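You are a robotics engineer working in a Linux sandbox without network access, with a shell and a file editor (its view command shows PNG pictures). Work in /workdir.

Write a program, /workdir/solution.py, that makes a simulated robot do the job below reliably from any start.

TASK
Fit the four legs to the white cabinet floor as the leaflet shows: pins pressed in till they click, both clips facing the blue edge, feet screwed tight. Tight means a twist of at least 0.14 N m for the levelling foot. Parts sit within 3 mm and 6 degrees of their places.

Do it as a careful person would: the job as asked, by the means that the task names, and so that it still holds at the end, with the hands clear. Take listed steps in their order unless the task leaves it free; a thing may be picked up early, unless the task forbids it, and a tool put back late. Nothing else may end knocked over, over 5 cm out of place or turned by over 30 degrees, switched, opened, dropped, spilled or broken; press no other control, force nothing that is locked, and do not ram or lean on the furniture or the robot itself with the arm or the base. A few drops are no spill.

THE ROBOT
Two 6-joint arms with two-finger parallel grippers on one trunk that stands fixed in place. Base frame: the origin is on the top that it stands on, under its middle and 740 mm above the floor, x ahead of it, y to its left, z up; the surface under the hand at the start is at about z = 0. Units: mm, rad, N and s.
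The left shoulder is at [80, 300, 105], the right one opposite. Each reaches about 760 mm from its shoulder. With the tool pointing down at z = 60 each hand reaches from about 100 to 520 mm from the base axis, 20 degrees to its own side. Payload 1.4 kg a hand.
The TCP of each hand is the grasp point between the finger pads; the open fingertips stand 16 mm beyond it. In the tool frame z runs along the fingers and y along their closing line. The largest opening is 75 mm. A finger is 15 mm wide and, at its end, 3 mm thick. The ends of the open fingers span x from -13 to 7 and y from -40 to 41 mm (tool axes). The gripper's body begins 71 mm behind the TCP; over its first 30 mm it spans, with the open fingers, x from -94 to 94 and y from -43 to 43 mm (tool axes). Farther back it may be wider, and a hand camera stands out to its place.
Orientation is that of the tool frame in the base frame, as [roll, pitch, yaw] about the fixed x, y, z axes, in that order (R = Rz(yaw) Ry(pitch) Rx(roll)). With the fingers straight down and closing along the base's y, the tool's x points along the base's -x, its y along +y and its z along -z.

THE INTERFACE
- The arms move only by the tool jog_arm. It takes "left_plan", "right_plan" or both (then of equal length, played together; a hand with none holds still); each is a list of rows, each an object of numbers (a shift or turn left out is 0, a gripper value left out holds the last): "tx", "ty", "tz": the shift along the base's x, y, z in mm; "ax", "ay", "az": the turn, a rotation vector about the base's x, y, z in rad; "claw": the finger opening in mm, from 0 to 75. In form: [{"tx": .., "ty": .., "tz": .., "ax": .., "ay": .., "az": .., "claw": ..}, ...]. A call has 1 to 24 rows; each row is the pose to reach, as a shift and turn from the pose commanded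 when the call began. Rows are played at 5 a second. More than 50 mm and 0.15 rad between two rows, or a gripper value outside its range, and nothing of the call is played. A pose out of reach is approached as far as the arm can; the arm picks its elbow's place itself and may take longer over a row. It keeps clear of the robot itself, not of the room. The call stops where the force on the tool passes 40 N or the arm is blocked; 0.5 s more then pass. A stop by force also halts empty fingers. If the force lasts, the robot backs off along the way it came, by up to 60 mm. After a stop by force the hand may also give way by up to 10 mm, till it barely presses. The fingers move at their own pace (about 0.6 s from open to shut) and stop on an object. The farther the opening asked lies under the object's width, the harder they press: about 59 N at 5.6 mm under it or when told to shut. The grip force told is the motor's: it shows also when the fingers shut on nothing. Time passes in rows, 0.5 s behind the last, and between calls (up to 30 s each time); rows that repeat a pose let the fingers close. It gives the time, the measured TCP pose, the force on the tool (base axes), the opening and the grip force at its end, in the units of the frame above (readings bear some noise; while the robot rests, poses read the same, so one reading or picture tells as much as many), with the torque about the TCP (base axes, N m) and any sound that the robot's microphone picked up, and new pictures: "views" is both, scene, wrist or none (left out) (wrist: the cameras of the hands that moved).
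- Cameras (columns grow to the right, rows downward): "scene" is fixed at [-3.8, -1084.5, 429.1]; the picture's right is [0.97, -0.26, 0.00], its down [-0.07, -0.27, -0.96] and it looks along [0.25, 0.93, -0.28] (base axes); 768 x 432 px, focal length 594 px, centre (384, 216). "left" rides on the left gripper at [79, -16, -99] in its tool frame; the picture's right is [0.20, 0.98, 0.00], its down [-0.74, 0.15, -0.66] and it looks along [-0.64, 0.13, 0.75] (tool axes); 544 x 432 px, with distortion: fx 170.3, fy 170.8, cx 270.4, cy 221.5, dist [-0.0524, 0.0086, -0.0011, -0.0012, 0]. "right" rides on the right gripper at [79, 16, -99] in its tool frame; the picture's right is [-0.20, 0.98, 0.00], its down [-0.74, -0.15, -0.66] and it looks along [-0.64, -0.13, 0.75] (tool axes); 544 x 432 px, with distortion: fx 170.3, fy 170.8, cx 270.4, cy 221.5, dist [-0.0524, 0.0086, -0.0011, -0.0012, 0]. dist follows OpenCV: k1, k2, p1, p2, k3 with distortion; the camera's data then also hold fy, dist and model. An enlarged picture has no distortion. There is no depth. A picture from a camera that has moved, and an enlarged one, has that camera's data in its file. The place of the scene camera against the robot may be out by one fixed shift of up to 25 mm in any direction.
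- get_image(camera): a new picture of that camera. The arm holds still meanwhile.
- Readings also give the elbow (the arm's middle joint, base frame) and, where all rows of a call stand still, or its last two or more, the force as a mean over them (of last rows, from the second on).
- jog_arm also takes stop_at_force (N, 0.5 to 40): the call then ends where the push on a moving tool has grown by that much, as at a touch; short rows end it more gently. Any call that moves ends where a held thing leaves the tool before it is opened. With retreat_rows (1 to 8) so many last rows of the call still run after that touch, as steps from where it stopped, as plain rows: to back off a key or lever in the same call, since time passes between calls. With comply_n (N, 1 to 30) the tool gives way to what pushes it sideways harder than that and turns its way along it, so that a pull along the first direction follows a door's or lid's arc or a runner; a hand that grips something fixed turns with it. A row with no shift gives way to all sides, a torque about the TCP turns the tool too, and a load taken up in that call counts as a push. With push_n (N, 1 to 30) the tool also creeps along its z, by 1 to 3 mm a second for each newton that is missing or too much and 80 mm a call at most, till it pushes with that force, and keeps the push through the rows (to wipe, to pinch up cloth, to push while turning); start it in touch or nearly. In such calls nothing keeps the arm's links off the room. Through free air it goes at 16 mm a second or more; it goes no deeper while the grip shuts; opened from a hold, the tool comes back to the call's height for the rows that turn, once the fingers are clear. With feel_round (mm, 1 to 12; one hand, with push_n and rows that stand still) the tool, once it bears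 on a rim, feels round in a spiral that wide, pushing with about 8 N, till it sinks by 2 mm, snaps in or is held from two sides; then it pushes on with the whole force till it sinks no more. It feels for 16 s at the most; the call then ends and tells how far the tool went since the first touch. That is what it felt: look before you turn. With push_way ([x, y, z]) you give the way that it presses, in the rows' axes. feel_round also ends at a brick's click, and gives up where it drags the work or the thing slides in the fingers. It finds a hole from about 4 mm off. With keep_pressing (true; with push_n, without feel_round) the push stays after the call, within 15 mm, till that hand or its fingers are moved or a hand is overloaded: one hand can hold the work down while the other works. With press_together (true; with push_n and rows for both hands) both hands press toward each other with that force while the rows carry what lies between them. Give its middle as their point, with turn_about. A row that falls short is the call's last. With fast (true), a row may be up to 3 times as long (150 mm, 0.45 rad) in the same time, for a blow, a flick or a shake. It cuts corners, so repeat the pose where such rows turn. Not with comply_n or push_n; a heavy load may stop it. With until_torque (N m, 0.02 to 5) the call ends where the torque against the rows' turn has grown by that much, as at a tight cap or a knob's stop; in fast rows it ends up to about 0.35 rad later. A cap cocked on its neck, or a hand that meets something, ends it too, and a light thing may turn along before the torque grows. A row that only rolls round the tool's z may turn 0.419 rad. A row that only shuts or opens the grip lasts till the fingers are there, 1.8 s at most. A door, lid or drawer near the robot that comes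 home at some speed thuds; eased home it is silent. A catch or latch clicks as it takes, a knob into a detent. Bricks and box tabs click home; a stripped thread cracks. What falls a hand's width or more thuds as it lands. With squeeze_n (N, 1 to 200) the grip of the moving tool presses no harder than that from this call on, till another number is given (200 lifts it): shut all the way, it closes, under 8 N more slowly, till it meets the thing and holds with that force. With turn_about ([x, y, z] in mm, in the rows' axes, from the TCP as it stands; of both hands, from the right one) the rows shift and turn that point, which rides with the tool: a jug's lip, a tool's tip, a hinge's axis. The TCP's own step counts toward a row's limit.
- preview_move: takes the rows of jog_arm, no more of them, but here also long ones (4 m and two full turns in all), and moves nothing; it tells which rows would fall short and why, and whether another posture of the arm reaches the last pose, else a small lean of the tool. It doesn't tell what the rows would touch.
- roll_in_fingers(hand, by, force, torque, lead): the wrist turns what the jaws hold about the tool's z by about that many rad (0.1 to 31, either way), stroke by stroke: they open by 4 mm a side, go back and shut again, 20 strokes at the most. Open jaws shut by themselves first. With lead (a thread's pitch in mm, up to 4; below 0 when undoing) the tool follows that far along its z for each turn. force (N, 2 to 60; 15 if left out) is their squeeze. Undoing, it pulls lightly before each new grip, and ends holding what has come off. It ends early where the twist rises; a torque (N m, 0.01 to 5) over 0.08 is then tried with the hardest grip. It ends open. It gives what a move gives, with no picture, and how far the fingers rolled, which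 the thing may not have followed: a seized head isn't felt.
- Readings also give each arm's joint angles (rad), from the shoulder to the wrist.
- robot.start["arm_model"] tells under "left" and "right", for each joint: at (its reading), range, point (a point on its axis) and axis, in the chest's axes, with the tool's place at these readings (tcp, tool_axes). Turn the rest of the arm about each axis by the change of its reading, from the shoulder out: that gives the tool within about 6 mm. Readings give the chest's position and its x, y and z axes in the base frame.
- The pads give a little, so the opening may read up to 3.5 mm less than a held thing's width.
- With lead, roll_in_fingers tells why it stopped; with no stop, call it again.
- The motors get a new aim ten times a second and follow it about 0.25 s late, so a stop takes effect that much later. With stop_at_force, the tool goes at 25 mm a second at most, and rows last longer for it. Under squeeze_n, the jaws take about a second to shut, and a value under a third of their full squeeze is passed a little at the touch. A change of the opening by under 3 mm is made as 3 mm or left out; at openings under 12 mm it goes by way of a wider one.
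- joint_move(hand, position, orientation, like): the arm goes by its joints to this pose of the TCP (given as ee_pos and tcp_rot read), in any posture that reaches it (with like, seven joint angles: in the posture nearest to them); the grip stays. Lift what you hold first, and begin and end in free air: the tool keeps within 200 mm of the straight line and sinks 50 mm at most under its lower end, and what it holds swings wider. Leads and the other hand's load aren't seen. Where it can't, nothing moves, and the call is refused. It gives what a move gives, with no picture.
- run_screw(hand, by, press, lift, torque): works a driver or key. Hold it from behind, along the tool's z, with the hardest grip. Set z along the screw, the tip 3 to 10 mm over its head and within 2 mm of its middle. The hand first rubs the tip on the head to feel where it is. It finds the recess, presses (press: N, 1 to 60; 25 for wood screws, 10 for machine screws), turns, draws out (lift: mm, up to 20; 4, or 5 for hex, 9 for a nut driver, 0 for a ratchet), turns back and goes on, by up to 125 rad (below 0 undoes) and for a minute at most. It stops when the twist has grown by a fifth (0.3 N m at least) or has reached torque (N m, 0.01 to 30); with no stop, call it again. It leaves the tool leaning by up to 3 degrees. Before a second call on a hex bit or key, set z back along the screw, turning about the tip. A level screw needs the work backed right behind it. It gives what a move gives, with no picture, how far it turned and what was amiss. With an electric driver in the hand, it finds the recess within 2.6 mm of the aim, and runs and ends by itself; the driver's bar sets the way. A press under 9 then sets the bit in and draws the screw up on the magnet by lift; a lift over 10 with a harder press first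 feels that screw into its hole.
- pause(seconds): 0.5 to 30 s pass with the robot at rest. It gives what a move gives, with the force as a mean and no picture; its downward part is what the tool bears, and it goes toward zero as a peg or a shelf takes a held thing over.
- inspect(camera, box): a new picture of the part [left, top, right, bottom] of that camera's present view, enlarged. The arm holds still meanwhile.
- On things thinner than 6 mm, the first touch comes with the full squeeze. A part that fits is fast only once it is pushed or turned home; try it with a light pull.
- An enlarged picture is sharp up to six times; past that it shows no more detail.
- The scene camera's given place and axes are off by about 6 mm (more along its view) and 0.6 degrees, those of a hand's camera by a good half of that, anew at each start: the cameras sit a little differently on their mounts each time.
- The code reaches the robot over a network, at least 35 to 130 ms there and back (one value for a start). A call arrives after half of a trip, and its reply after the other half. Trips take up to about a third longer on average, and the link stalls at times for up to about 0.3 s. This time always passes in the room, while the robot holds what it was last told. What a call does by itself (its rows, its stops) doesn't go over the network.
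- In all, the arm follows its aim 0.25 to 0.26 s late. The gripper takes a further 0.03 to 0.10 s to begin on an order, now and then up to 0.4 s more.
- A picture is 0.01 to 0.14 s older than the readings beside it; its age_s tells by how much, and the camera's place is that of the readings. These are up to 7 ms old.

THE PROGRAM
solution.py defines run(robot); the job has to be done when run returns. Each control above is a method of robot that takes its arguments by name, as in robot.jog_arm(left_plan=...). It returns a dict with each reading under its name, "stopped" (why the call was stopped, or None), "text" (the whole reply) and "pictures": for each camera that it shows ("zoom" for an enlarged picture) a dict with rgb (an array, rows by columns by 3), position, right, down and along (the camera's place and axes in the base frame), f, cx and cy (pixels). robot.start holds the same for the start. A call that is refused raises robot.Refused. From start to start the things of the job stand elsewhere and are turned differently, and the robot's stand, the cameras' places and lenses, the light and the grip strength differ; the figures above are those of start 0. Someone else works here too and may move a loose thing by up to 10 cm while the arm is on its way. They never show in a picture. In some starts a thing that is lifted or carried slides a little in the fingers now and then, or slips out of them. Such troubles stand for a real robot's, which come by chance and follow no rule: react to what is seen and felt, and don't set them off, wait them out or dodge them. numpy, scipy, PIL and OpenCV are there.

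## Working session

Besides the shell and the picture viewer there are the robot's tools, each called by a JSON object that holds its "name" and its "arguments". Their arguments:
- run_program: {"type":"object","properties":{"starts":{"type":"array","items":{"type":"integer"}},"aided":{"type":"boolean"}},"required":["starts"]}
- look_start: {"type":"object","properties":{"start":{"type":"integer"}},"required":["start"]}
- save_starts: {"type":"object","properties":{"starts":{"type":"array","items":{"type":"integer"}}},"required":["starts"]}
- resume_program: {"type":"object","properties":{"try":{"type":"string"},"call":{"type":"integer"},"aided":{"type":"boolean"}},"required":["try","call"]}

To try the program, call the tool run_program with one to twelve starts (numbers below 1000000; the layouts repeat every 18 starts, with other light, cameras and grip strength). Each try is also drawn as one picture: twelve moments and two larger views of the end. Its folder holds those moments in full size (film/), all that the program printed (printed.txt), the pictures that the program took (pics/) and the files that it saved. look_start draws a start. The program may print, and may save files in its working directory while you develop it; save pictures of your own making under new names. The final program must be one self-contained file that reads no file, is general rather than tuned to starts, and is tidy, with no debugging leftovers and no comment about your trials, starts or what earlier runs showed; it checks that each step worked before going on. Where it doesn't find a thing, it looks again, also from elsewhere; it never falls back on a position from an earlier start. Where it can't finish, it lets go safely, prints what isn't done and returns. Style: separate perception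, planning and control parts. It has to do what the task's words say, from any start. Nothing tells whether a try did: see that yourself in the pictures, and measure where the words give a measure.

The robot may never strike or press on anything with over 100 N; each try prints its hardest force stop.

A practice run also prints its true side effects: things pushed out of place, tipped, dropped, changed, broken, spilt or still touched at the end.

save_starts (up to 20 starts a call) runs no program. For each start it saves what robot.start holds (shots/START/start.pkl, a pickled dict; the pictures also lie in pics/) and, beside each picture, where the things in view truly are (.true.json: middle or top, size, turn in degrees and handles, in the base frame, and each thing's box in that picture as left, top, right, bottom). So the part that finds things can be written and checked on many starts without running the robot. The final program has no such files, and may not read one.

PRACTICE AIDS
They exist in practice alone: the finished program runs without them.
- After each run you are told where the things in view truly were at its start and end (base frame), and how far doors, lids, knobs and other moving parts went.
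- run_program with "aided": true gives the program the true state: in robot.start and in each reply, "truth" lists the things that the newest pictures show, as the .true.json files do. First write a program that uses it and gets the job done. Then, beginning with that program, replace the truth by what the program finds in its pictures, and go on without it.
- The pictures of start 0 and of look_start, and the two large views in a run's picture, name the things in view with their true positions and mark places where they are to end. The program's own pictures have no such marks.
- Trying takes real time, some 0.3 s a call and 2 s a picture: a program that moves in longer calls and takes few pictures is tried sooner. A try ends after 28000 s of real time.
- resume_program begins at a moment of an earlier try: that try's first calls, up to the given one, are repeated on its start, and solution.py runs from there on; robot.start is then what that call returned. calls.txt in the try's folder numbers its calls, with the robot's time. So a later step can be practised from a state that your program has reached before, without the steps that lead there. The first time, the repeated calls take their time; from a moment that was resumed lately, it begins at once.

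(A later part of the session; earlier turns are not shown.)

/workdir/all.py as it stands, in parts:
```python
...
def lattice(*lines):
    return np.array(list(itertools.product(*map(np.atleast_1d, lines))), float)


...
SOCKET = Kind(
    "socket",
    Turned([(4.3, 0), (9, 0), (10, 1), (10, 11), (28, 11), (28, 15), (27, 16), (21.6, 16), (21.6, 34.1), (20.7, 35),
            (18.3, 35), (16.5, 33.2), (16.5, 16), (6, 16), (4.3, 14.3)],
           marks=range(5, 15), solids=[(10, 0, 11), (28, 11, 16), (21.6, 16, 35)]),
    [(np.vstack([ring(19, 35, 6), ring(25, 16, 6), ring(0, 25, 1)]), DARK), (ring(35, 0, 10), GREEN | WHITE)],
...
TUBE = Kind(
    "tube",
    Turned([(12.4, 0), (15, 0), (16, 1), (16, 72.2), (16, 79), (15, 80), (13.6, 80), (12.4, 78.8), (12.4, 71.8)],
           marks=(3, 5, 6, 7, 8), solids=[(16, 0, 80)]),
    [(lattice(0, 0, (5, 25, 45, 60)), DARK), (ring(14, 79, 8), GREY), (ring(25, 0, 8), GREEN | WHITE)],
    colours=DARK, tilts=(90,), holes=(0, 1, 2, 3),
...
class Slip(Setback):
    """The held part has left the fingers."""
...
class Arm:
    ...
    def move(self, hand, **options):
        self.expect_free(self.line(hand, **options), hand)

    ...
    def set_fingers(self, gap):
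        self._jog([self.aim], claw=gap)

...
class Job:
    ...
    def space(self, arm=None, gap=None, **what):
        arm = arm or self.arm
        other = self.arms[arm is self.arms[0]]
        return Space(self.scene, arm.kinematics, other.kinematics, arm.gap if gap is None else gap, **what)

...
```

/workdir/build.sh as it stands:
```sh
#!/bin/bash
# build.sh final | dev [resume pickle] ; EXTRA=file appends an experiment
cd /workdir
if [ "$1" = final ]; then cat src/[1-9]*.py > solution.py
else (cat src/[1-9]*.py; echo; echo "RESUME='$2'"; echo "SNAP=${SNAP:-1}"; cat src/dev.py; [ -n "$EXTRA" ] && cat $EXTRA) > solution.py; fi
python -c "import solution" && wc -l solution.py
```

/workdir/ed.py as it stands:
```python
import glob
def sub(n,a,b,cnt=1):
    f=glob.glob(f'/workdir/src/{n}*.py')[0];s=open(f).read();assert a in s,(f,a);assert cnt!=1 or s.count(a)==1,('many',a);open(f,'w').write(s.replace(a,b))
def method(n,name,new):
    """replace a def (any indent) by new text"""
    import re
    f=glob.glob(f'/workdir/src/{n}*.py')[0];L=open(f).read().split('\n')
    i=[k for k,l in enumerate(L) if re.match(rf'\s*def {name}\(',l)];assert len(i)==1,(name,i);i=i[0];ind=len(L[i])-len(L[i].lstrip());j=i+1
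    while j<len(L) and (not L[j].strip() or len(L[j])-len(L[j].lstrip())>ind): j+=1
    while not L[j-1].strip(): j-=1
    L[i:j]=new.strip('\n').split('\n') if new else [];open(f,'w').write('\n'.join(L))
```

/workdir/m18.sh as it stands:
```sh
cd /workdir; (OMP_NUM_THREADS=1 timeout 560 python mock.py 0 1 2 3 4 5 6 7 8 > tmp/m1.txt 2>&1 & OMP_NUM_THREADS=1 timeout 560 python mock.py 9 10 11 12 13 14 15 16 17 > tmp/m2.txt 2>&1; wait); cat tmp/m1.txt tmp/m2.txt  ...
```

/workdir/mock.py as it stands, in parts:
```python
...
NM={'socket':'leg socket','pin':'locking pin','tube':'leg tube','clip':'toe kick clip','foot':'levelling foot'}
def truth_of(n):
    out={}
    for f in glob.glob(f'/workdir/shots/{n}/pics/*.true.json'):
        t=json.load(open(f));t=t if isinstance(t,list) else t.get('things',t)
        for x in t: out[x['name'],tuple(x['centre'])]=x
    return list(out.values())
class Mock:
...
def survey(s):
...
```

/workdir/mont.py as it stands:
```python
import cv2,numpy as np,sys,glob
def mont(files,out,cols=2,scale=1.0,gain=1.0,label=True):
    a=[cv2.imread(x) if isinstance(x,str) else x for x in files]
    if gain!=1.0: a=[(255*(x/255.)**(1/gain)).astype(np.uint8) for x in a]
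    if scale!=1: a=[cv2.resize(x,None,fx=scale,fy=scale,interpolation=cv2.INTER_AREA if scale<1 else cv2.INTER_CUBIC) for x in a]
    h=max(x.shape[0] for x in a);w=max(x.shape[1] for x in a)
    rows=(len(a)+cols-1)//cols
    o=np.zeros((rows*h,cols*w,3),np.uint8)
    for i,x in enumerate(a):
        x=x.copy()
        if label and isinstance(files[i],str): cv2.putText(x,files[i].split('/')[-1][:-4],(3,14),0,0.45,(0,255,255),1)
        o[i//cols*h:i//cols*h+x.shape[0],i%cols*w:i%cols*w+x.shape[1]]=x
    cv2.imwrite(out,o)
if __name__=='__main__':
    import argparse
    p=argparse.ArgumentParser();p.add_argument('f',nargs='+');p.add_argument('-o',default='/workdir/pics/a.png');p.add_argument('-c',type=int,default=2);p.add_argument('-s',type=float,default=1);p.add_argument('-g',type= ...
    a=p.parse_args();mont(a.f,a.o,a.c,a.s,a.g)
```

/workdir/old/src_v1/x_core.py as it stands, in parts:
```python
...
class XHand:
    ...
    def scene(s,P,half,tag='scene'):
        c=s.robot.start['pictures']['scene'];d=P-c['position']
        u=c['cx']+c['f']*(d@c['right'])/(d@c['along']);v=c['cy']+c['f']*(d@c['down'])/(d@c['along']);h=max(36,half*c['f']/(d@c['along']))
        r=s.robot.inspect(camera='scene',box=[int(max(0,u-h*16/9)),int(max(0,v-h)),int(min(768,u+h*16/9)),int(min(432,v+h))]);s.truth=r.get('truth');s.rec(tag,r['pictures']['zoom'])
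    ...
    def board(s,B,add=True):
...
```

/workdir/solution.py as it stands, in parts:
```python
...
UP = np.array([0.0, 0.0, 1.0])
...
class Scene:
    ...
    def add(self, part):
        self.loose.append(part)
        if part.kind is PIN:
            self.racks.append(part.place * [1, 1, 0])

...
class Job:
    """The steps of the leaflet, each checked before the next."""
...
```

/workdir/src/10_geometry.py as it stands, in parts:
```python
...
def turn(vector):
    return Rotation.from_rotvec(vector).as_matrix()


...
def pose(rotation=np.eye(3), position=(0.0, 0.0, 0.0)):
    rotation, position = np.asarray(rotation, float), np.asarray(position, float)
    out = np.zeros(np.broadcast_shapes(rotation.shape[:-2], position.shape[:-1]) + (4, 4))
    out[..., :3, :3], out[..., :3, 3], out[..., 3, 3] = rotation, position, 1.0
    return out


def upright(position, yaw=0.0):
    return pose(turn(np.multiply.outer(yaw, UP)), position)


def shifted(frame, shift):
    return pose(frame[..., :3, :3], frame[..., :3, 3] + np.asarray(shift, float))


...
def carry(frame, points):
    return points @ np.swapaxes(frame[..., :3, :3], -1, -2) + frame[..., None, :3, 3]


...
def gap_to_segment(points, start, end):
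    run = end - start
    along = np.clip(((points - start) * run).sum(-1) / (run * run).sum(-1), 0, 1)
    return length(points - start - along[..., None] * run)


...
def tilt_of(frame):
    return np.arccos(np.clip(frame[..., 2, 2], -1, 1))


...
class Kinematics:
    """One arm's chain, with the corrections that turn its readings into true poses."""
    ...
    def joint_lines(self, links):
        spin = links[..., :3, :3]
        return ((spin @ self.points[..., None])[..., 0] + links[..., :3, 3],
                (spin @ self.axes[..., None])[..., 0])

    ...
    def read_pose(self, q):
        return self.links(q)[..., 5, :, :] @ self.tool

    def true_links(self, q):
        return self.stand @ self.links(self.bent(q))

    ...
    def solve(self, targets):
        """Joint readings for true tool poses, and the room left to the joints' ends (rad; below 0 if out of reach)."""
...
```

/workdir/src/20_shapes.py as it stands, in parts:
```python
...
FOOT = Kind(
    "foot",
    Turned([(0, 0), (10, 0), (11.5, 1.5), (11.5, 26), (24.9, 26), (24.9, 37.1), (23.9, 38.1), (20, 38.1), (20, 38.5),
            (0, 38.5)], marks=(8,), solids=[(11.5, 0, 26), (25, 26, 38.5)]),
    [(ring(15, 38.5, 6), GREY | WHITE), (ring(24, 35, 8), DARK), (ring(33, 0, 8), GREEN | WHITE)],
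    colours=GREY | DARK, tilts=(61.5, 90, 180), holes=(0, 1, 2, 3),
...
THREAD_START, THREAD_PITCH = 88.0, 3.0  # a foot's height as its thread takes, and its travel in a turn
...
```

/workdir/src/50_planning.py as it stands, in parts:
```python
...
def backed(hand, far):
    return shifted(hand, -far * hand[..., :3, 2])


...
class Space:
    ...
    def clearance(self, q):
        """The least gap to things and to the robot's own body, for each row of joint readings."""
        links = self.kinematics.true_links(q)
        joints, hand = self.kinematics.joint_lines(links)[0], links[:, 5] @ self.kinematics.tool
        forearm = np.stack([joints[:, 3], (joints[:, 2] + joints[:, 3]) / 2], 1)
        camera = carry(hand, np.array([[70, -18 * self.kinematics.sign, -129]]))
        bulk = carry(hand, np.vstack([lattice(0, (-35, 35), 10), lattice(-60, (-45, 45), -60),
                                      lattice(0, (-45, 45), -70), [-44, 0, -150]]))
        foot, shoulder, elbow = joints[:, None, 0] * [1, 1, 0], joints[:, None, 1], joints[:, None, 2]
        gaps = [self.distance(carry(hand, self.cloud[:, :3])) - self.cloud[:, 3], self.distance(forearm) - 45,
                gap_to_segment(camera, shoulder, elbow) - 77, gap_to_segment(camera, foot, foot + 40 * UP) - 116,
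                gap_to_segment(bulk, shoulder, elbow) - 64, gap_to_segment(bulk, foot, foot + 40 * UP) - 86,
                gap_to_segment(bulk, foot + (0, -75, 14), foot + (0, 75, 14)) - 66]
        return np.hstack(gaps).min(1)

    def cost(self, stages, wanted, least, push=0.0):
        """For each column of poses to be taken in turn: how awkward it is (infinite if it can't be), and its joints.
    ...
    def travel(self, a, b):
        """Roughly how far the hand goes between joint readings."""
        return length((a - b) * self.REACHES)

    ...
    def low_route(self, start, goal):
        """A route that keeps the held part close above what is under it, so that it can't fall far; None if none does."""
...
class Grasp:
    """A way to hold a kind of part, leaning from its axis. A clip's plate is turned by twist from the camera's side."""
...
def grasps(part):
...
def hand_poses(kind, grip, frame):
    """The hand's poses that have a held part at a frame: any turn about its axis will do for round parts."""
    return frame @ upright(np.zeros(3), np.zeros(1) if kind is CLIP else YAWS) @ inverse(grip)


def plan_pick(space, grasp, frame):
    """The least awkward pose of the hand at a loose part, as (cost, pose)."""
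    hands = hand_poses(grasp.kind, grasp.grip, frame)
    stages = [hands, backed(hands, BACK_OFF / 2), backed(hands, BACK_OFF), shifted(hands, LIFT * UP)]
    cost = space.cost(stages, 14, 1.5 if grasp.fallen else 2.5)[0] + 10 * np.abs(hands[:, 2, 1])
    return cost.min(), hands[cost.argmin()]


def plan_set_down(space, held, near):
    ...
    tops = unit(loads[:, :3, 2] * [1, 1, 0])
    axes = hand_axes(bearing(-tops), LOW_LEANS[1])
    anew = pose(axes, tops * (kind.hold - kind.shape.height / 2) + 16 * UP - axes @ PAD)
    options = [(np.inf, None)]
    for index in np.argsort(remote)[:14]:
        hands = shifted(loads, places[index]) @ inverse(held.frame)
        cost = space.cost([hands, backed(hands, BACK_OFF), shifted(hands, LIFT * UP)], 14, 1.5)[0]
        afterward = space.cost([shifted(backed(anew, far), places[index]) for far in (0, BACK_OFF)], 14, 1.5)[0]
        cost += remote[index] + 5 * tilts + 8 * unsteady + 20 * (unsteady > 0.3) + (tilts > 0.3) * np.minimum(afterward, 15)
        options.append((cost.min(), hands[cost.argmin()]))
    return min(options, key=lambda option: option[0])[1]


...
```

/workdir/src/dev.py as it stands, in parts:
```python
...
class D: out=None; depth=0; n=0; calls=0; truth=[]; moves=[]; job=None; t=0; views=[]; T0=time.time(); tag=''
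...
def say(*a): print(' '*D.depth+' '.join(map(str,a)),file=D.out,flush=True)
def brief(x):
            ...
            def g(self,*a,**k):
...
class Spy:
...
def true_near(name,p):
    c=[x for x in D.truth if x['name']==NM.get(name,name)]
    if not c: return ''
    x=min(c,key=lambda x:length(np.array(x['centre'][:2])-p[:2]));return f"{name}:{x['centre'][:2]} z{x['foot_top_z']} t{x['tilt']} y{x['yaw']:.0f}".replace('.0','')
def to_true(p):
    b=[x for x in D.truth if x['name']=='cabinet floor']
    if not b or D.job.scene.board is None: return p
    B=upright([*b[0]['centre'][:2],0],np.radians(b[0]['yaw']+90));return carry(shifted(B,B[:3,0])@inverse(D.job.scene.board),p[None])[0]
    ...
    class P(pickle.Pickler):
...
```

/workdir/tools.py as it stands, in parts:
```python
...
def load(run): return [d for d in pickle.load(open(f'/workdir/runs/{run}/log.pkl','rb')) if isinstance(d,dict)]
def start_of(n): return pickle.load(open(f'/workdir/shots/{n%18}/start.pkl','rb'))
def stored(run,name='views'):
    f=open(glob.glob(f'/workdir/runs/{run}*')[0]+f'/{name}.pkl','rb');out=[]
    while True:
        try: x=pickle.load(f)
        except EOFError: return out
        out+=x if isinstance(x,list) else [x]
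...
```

```bash
cd /workdir && python - <<'EOF'
from ed import *
sub('50',"remote[index] + 5 * tilts","remote[index] + 15 * tilts")
EOF
cat > x3.py <<'EOF'
# experiment: two legs only, each part is let go of once on its way (some tipped first), no screwing
import types
_work=Job.work
def work(s):
    D.rng=np.random.default_rng(int(abs(s.arms[0].kinematics.tool[:3,3].sum())*1000+s.arms[0].wide_picture['rgb'].sum())%2**31)
    a,b=int(D.rng.integers(2)),2+int(D.rng.integers(2))
    s.steps=[x for x in s.steps if x[0]=='fit' and x[2] in (a,b)];D.dropped=set();D.known=None
    _work(s)
Job.work=work
def screw(s,hole):
    s.scene.fitted[hole][FOOT]=THREAD_START;FOOT.seat=THREAD_START;return True
Job.screw=screw
_go=Job.go
def go(s,q,gap=None):
    arm=s.arm
    if arm.held and s.steps[0] not in D.dropped:
        D.dropped.add(s.steps[0]);sp=s.space(held=arm.held);way=sp.low_route(arm.q,q)
        if way is not None:
            rows=sp.rows(way,25);k=max(1,int(len(rows)*D.rng.uniform(.1,.85)));arm.travel(rows[:k]);tip=D.rng.random()<.6
            if tip:
                for ang in D.rng.permutation([-.8,-.6,.6,.8]):
                    h=shifted(arm.hand,UP*12)@pose(turn([0,ang,0]));c,qq=sp.cost([h[None]],14,6)
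                    if np.isfinite(c[0]) and np.abs(qq[0,0]-arm.q).max()<1.2: arm.move(h);break
            say('DROP',arm.held.kind.name,brief(arm.load),'tilt %.0f'%np.degrees(tilt_of(arm.load)))
            D.known=list(s.scene.loose);arm.held=None;arm.set_fingers(arm.gap+14);raise Slip('let go')
    return _go(s,q,gap)
Job.go=go
_pf=plan_fetch
def plan_fetch(scene,spaces,kind,hole):
    mine=[p for p in scene.loose if p.kind is kind and D.known is not None and p not in D.known]
    if D.known is not None and D.job.steps[0] in D.dropped:
        say('FOUND' if mine else 'NOT FOUND',*[f'{brief(p)} tilt {np.degrees(p.tilt):.0f} '+true_near(kind.name,to_true(p.middle)) for p in mine])
        if mine: scene=types.SimpleNamespace(loose=mine,open_holes=lambda k:[hole],on_leg=scene.on_leg)
    r=_pf(scene,spaces,kind,hole);say('plan_fetch',brief(r));return r
def enough(s,action,kind,hole): return time.time()-D.T0>4200
EOF
bash m18.sh
```

```text
0:  . . . . l10 r0 . r0 . l20 . . l15 r0 l20 [l 170 10] r20 [r 120 20] r20 [l 180 0] r10 [r 180 0] [r drag0] [r drag0] ddAll four legs are fitted.
calls 625 sim 1053 cpu 32
1:  . . . . . . . . . l20 . . l0q-20 . . [l 180 0] l10 [l 180 0] l10 [l 130 0] l10 [l 130 0] ddddAll four legs are fitted.
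calls 622 sim 1027 cpu 25
2:  . . . . . . l-14 . l30 . . l20 . l0q20 l10 [l 150 10] l10 [l 180 0] . [l 180 0] l10 [l 160 0] ddddAll four legs are fitted.
calls 600 sim 988 cpu 26
3:  . . . . . . . . l10 l38 . l10 . . l10 [l 150 10] l10 [l 180 10] . [l 180 0] l10 [l 180 0] ddddAll four legs are fitted.
calls 603 sim 995 cpu 26
4:  . . . . . . . . l20 l10 . l20 . . l10 [l 180 10] l10 [l 180 0] . [l 180 0] l10 [l 170 0] ddddAll four legs are fitted.
calls 597 sim 973 cpu 25
5:  . . . . l10 r0 . r0 . l20 . . l15 r0 l20 [l 180 0] r20 [r 130 15] r20 [l 180 0] r10 [r 180 0] [r drag0] [r drag0] ddAll four legs are fitted.
calls 617 sim 1046 cpu 40
6:  . . . . . . . . l20 l10 . . . . l10 [l 170 10] l10 [l 180 10] . [l 180 0] l10 [l 180 0] ddddAll four legs are fitted.
calls 599 sim 984 cpu 27
7:  . . . . . . . . . l20 . . . . l10 [l 180 10] l10 [l 170 10] l10 [l 180 0] . [l 180 0] ddddAll four legs are fitted.
calls 596 sim 981 cpu 27
8:  . . . . . . . . l20 l38 . l10 . . l10 [l 160 10] l10 [l 180 10] . [l 180 0] l10 [l 180 0] ddddAll four legs are fitted.
calls 596 sim 975 cpu 25
9:  . . . 
  SETBACK fit socket 0 no hand can get at a socketl38 . l10 . . l20 l10 H. 
  SETBACK fit tube 0 no hand can get at a tubel10 l10 . Hl20 [l 170 15] l20 [l 130 15] l10 [l 180 0] r20 [l 180 0] ddddAll four legs are fitted.
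calls 620 sim 1024 cpu 38
10:  . . . . . . . . l20 l10 . l10 . . l10 [l 170 10] l10 [l 180 10] . [l 180 0] l10 [l 180 0] ddddAll four legs are fitted.
calls 597 sim 974 cpu 26
11:  . . . . . . . . l20 l30 l20 . . . l10 [l 170 15] l10 [l 170 15] . [l 180 0] l10 [l 180 0] ddddAll four legs are fitted.
calls 600 sim 983 cpu 31
12:  . . . . . . . . l10 l30 . . l0q-20 . l20 [l 180 0] l10 [l 180 10] l20 [l 150 0] l10 [l 180 0] ddddAll four legs are fitted.
calls 598 sim 980 cpu 26
13:  . . . . l10 r0 . r0 . l20 . . l0q20 r0 l30 [l 170 10] r20 [r 100 10] r20 [l 180 0] r10 [r 180 0] [r drag0] [r drag0] ddAll four legs are fitted.
calls 635 sim 1062 cpu 31
14:  . . . . . . . . . l20 . . . . l20 [l 180 0] l10 [l 170 15] l10 [l 180 0] l10 [l 180 0] ddddAll four legs are fitted.
calls 599 sim 984 cpu 31
15:  . . . . . . . . . l20 . . . . l10 [l 170 15] l20 [l 170 15] l10 [l 180 0] l10 [l 180 0] ddddAll four legs are fitted.
calls 600 sim 990 cpu 32
16:  . . . . l10 r0 . r0 . l20 . l10 l15 r0 l30 [l 170 15] r20 [r 80 15] r20 [l 180 0] r10 [r 180 0] [r drag0] [r drag0] ddAll four legs are fitted.
calls 650 sim 1072 cpu 40
17:  . . . . . . . . l10 . . . . . l30 [l 180 0] l10 [l 180 0] l10 [l 180 0] l10 [l 160 0] ddddAll four legs are fitted.
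calls 597 sim 982 cpu 25
```

```bash
cd /workdir && cat > t13.py <<'EOF'
import sys
exec(open('/workdir/mock.py').read().split("if __name__")[0])
N=9;R=Mock(N);job=Job(R);job.survey();sc=job.scene;print(sc.board[:3,3],sc.bases)
print([ (x['name'],x['centre']) for x in truth_of(N) if x['name'] in (NM['socket'],NM['tube'])])
for p in sc.loose:
    if p.kind in (SOCKET,TUBE):
        print(p.kind.name,p.place,[round(float(plan_pick(job.space(job.arms[0],g.gap,but=p),g,p.frame)[0]),1) for g in grasps(p)])
EOF
python t13.py; grep -n "socket sup\|tube sup" runs/026_start117/out.txt | head -12 | cut -c1-170
```

```text
lacking [0, 0, 0, 0, 0] [316. 162.   0.] [[  60.   300.1]
 [  60.  -299.9]]
[('leg socket', [150.0, 371.0, 18.0]), ('leg tube', [372.0, 372.0, 40.0]), ('leg socket', [156.0, 459.0, 18.0]), ('leg tube', [366.0, 463.0, 40.0]), ('leg socket', [290.0, 367.0, 18.0]), ('leg tube', [452.0, 368.0, 40.0]), ('leg socket', [247.0, 438.0, 18.0]), ('leg tube', [445.0, 468.0, 40.0])]
socket [150. 371.   0.] [inf, inf, inf, inf, inf, inf, inf, inf]
socket [156. 459.   0.] [0.0, 0.0, 0.0, 0.0, 0.0, 0.0, 0.0, 0.1]
socket [290. 367.   0.] [0.1, 0.0, 0.0, 0.0, 0.0, 0.1, 0.1, 0.6]
socket [247. 438.   0.] [0.0, 0.0, 0.0, 0.0, 0.0, 0.0, 0.0, 0.3]
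tube [372. 372.   0.] [0.0, 0.0, 0.0, 0.0, 0.0, 0.0, 0.1, 0.0]
tube [366. 463.   0.] [0.0, 0.0, 0.0, 0.0, 0.0, 0.0, 0.1, 0.0]
tube [452. 368.   0.] [0.1, 0.0, 0.0, 0.0, 0.0, 0.1, 0.1, 0.0]
tube [445. 468.   0.] [0.1, 0.0, 0.0, 0.0, 0.0, 0.1, 0.1, 0.0]
66:   v018 tube sup 0.68 n 266 at [383.  381.7   0.4] d [ 1.  -0.3  0.4  0.3 -0.2 -0. ] 0.2s tube:[372, 372] z[0, 80] t0 y-100
68:   v019 tube sup 0.75 n 296 at [462.5 377.3   0.7] d [ 0.5  1.3  0.7  0.2 -0.2 -0. ] 0.3s tube:[452, 368] z[0, 80] t0 y-125
74:   v021 tube sup 0.74 n 293 at [375.8 475.4   0.5] d [-0.2  1.4  0.5  0.4 -0.1  0. ] 0.7s tube:[366, 463] z[0, 80] t0 y-83
76:   v022 tube sup 0.72 n 291 at [454.  480.6   0.8] d [-0.  -1.4  0.8  0.4 -0.1  0. ] 0.3s tube:[445, 468] z[0, 80] t0 y-74
79:   v023 socket sup 0.78 n 515 at [300.2 378.1  -0.9] d [-1.8  0.1 -0.9  0.3 -0.2  0. ] 0.3s socket:[290, 367] z[0, 35] t0 y-82
85:   v025 socket sup 0.72 n 491 at [255.9 449.6  -0.2] d [ 1.9  1.6 -0.2  0.4 -0.2  0. ] 0.3s socket:[247, 438] z[0, 35] t0 y-88
87:   v026 socket sup 0.78 n 524 at [159.7 381.2  -0.9] d [-0.3  1.2 -0.9  0.4 -0.2  0. ] 0.3s socket:[150, 371] z[0, 35] t0 y-83
97:   v028 socket sup 0.09 n 59 at [437.4 -37.3  -0.2] d [ 9.4 -9.3 -0.2  0.2  0.   0. ] 0.4s socket:[290, 367] z[0, 35] t0 y-82
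103:   v030 socket sup 0.70 n 470 at [164.1 469.8   0. ] d [ 0.1 -0.2  0.   0.4  0.   0. ] 0.2s socket:[156, 459] z[0, 35] t0 y-74
678:  v207 socket sup 0.01 n 9 at [252.5 445.1  -0.4] d [-3.4 -4.5 -0.3 -0.  -0.   0. ] 0.3s socket:[275, 483] z[0, 35] t0 y-87
691:   v210 socket sup 0.80 n 536 at [285.4 493.7   0.2] d [ 1.4  1.7  0.2  0.2 -0.1  0. ] 0.3s socket:[275, 483] z[0, 35] t0 y-87
811:  v246 socket sup 0.76 n 504 at [159.2 381.7   0.1] d [-0.5  0.5  1.   0.4 -0.   0. ] 0.3s socket:[150, 371] z[0, 35] t0 y-83
```

```bash
cd /workdir && sed -n 800,825p runs/026_start117/out.txt | cut -c1-190; cat an17.py | head -60
```

```text
     v243 wide [ 281.2 -141.   125.2]y-40
   v244 clip sup 0.67 n 205 at [ 276.8 -134.3   -1.1] d [ 0.8  1.7 -1.1  0.   0.   7.5] 1.2s clip:[260, -143] z[0, 14] t0 y-103
 choose socket 3 [c454 t935 r1970]
  -> (left socket@[159.7 381.2  -0.9] lean0q0)
 pick left socket@[159.7 381.2  -0.9] lean0q0 [c454 t935 r1971]
  ~12 [ 204.4 -421.7  199. ]y-40 miss [-1.3  0.5 -1.   0.1  0.1  0.3] push 0.0 F [0.5 0.4 0.8] Tz -0.01 gap 75.0   
  look_down_on [159.7 381.2  -0.9] [-0.9 -0.4  2.5  1.1  1.5  0.8] [c455 t941 r1979]
   ~3 [160.9 381.5 125.6]y80 miss [ 1.2  0.2  0.6 -0.2 -0.3  0. ] push 0.0 F [0.2 1.  0.8] Tz -0.02 gap 61.0   
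   v245 wide [160.9 381.5 125.6]y80
  check_surroundings view [c457 t943 r1983]
  ~3 [159.9 382.1  70.7]y90 miss [ 0.2  0.7  0.7  0.3 -0.1 -0.3] push 0.0 F [ 1.4  0.4 -0.2] Tz 0.01 gap 61.0   
  v246 socket sup 0.76 n 504 at [159.2 381.7   0.1] d [-0.5  0.5  1.   0.4 -0.   0. ] 0.3s socket:[150, 371] z[0, 35] t0 y-83
  ~4 [159.4 382.2  34.6]y90 miss [ 0.2  0.4 -1.4 -0.3 -0.  -0.1] push 0.0 F [-0.3  0.5  0.7] Tz -0.05 gap 61.0   
  fingers 0 -> 41.2 55.6N  
  ~4 [159.7 382.4  58. ]y90 miss [ 0.5  0.5 -0.1 -0.  -0.1 -0.1] push 0.0 F [-0.8  0.4 -1.5] Tz -0.04 gap 41.2 load z 23.5  
 put_on 3 [c462 t950 r1998]
  enter 3 [c462 t950 r1998]
   ~28 [448.9 230.8  66.3]y-28 miss [-0.6  0.2  0.7  0.1 -0.3  0.1] push 0.0 F [-1.6  0.6 -0.9] Tz -0.02 gap 41.2 load z 31.7  
   line_up 3 [c464 t957 r2015]
    v247 socket sup 0.75 n 383 at [448.6 231.2  32.2] d [-0.   0.1  0.5 -0.3 -0.3 -0. ] 0.2s socket:[439, 222] z[32, 68] t1 y159
    v248 hole sup 0.77 n 62 at [422.8 243.3  -0.3] d [-0.3 -1.2 -0.3  0.   0.2  0. ] 0.1s 
    -> [422.8 243.3  -0.3]y-8
   ~3 [423.2 243.3  64.6]y-28 miss [-0.3  0.4 -1.7  0.1  0.1  0.1] push 0.0 F [ 2.6 -0.4  0.3] Tz 0.01 gap 41.2 load z 30.6  
   ~1 [423.4 242.2  54.8]y-28 miss [-0.1 -0.6  0.  -0.  -0.2 -0. ] push 0.0 F [0.5 0.2 0.5] Tz 0.0 gap 41.2 load z 20.8  
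   ~5 [423.3 243.6  41.2]y-28 miss [-0.2  0.8 -0.6 -0.   0.2  0. ] push 0 F [ 0.6 -1.  -0.1] Tz 0.02 gap 41.2 load z 7.2  
   -> [422.8 243.3  -0.3]y-8
from tools import *
from scipy.optimize import differential_evolution
Q,bad=pickle.load(open('tmp/self.pkl','rb'));k=Kinematics(start_of(119),'left')
L=k.links(Q);p,a=k.joint_lines(L);T=k.read_pose(Q)
H=carry(T,np.array([[0,-35,10],[0,35,10],[-60,-45,-60],[-60,45,-60],[0,-45,-70],[0,45,-70],[-44,0,-150]]))
b=np.r_[k.base,0];pole=np.array([0,0,0.])
ok=(np.hypot(H[...,0],H[...,1]).min(1)>130)&(np.hypot(*carry(T,np.array([[79,-21,-128.]]))[:,0,:2].T)>130)
def clear(x):
    cam=carry(T,np.array([x[:3]]))
    return np.stack([gap_to_segment(cam,p[:,None,1],p[:,None,2])[:,0]-x[3],gap_to_segment(cam,b,b+UP*x[4])[:,0]-x[5],gap_to_segment(H,p[:,None,1],p[:,None,2]).min(1)-x[6],
        gap_to_segment(H,b+[0,-x[7],x[8]],b+[0,x[7],x[8]]).min(1)-x[9],gap_to_segment(H,b,b+UP*x[4]).min(1)-x[10]],1)
def cost(x):
    c=clear(x).min(1);return np.where(bad,4*np.clip(c,0,25),np.clip(-c,0,25))[ok].sum()
r=differential_evolution(cost,[(50,100),(-30,10),(-135,-80),(0,90),(40,130),(0,130),(0,90),(1,110),(-30,40),(0,110),(0,110)],seed=1,maxiter=120,tol=1e-3);print(r.x,r.fun)
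c=clear(r.x);m=c.min(1);print('bad but clear',np.sort(m[bad&ok])[-14:],'\nok but close',np.sort(m[~bad&ok])[:60:4]);print(np.bincount(c.argmin(1)[bad&ok]),ok.sum())
for i in np.where(bad&ok&(m>3))[0]: print(np.degrees(Q[i]).round(),T[i,:3,3].round(),c[i].round())
print('near pole',[(round(np.hypot(H[i,:,0],H[i,:,1]).min()),bool(bad[i])) for i in np.where(~ok&(m>5))[0]][:50])
```

```bash
cd /workdir && cat > t14.py <<'EOF'
from tools import *
def terms(k,q,true=True):
    links=k.true_links(q) if true else k.links(q);joints,hand=k.joint_lines(links)[0],links[:,5]@k.tool
    camera=carry(hand,np.array([[70,-18*k.sign,-129]]));bulk=carry(hand,np.vstack([lattice(0,(-35,35),10),lattice(-60,(-45,45),-60),lattice(0,(-45,45),-70),[-44,0,-150]]))
    foot,sh,el=joints[:,None,0]*[1,1,0],joints[:,None,1],joints[:,None,2]
    return np.stack([g.min(1) for g in [gap_to_segment(camera,sh,el)-77,gap_to_segment(camera,foot,foot+40*UP)-116,gap_to_segment(bulk,sh,el)-64,gap_to_segment(bulk,foot,foot+40*UP)-86,gap_to_segment(bulk,foot+(0,-75,14),foot+(0,75,14))-66]],1)
k=Kinematics(start_of(9),'left')
M=[m for m in stored('026_start117','moves') if m['side']=='left']
Q=np.array([m['q'] for m in M]);T=terms(k,Q,False);P=k.read_pose(Q)[:,:3,3]
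for i in np.argsort(T.min(1))[:5]: print(P[i],np.degrees(Q[i]),T[i])
print('pick at 150,371')
for lean in (0,10,20,-6,-14):
    g=Grasp(SOCKET,np.radians(lean));H=hand_poses(SOCKET,g.grip,upright([150,371,0]));best=[]
    for st in (H,backed(H,35)):
        q,room=k.solve(st);best.append(np.where(room[:,None]>0,terms(k,q),-99))
    t=np.minimum(*best);i=t.min(1).argmax();print(lean,i*10,t[i],k.solve(H[i]))
# all poses ever reached without complaint
import glob
A=[]
for r in sorted(glob.glob('runs/026*')):
    for m in stored(r[5:],'moves'):
        if m['side']=='left' and not m['stop']: A.append(m['q'])
A=np.array(A);T=terms(k,A,False);print(len(A),np.sort(T,0)[:6])
Q,bad=pickle.load(open('tmp/self.pkl','rb'));T=terms(k,Q,False)
for j in range(5):
    only=np.delete(T,j,1).min(1)>5
    print(j,'ok',np.sort(T[only&~bad,j])[:8],'bad',np.sort(T[only&bad,j])[-8:])
EOF
python t14.py
```

```text
[ 67.64 212.11 127.05] [ 72.57 -29.72 126.57  85.81  87.69  16.26] [ 22.7  111.96  -5.27  22.47  42.4 ]
[ 67.44 210.71 127.05] [ 72.16 -29.57 126.51  85.6   87.21  16.03] [ 22.93 112.15  -4.4   23.    41.99]
[ 67.34 210.51 128.46] [ 71.41 -29.4  126.19  85.91  86.65  15.62] [ 23.17 113.83  -4.39  23.66  42.91]
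[ 68.04 211.21 129.36] [ 71.18 -29.71 126.07  86.07  86.65  14.88] [ 22.16 113.93  -4.12  24.29  43.98]
[ 67.24 210.11 127.66] [ 71.59 -29.32 126.33  85.69  86.66  15.57] [ 22.91 113.09  -4.11  23.42  42.14]
pick at 150,371
0 340 [ 5.67 32.41 -3.72  0.76 12.91] (array([-0.4 , -0.47,  2.54,  1.08,  1.58, -0.75]), array(0.43))
10 70 [ 3.33 19.74  2.75 11.25 -6.99] (array([-0.71, -0.62,  2.58,  1.02,  1.66,  0.5 ]), array(0.45))
20 130 [85.01 83.15 -7.09 -6.47 -2.12] (array([-0.5 , -0.58,  2.57,  1.22,  1.92,  1.78]), array(0.26))
-6 340 [ 3.93 37.76  2.59  0.62 12.73] (array([-0.32, -0.37,  2.5 ,  1.09,  1.64, -0.67]), array(0.42))
-14 340 [ 2.95 45.14 11.35  0.44 12.49] (array([-0.24, -0.22,  2.46,  1.12,  1.71, -0.57]), array(0.39))
4131 [[ 5.87 28.25 -5.27  7.37  2.79]
 [ 6.11 28.6  -4.4   7.79  9.57]
 [ 6.21 29.96 -4.39  8.48 10.88]
 [ 6.25 30.83 -4.12  9.26 11.38]
 [ 6.43 31.09 -4.11  9.32 16.66]
 [ 6.46 31.4  -3.69  9.85 18.35]]
0 ok [-8.03 -7.32 -4.51 -4.49 -2.96 -2.89 -2.78 -2.76] bad [ 1.08  2.52 27.14 58.39 66.14 83.62 89.14 96.32]
1 ok [-5.97 -5.43 -5.42 -2.21 -0.9   0.42  6.96  9.05] bad [  0.86   1.1    6.28  74.65 115.61 120.01 140.61 162.26]
2 ok [-10.61  -7.7   -7.56  -7.33  -6.95  -6.64  -6.6   -6.54] bad [  0.87   2.83   5.71  81.54  81.81  87.52  98.06 185.41]
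3 ok [-8.08 -4.35 -4.1  -1.52  1.98  2.7   3.55  4.01] bad [  3.07  10.46  75.59  87.93  94.96  97.67 181.51]
4 ok [-7.6  -7.03 -6.97 -4.69 -4.58 -4.36 -4.19 -3.51] bad [  0.29   2.08  24.11  37.56  53.2   56.82  59.94 128.11]
```

```bash
cd /workdir && python - <<'EOF'
from ed import *
sub('50','''gap_to_segment(camera, shoulder, elbow) - 77, gap_to_segment(camera, foot, foot + 40 * UP) - 116,
                gap_to_segment(bulk, shoulder, elbow) - 64, gap_to_segment(bulk, foot, foot + 40 * UP) - 86,
                gap_to_segment(bulk, foot + (0, -75, 14), foot + (0, 75, 14)) - 66]''','''gap_to_segment(camera, shoulder, elbow) - 69, gap_to_segment(camera, foot, foot + 40 * UP) - 108,
                gap_to_segment(bulk, shoulder, elbow) - 54, gap_to_segment(bulk, foot, foot + 40 * UP) - 79,
                gap_to_segment(bulk, foot + (0, -75, 14), foot + (0, 75, 14)) - 58]''')
EOF
OMP_NUM_THREADS=1 python mock.py 9 && cp -r src old/src_v6 && EXTRA=x3.py ./build.sh dev
```

```text
9: lacking [0, 0, 0, 0, 0] l0 l0 l0 l0 l0 l10 l0 l0 l0 l10 l0 l0 l10 l0 l20 [l sweep170 lean15] l20 [l sweep130 lean15] l10 [l sweep180 lean0] r20 [l sweep180 lean0] [l drag0] [l drag0] [l drag0] [l drag0] All four legs are fitted.
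calls 609 sim 1013 cpu 42
2354 solution.py
```

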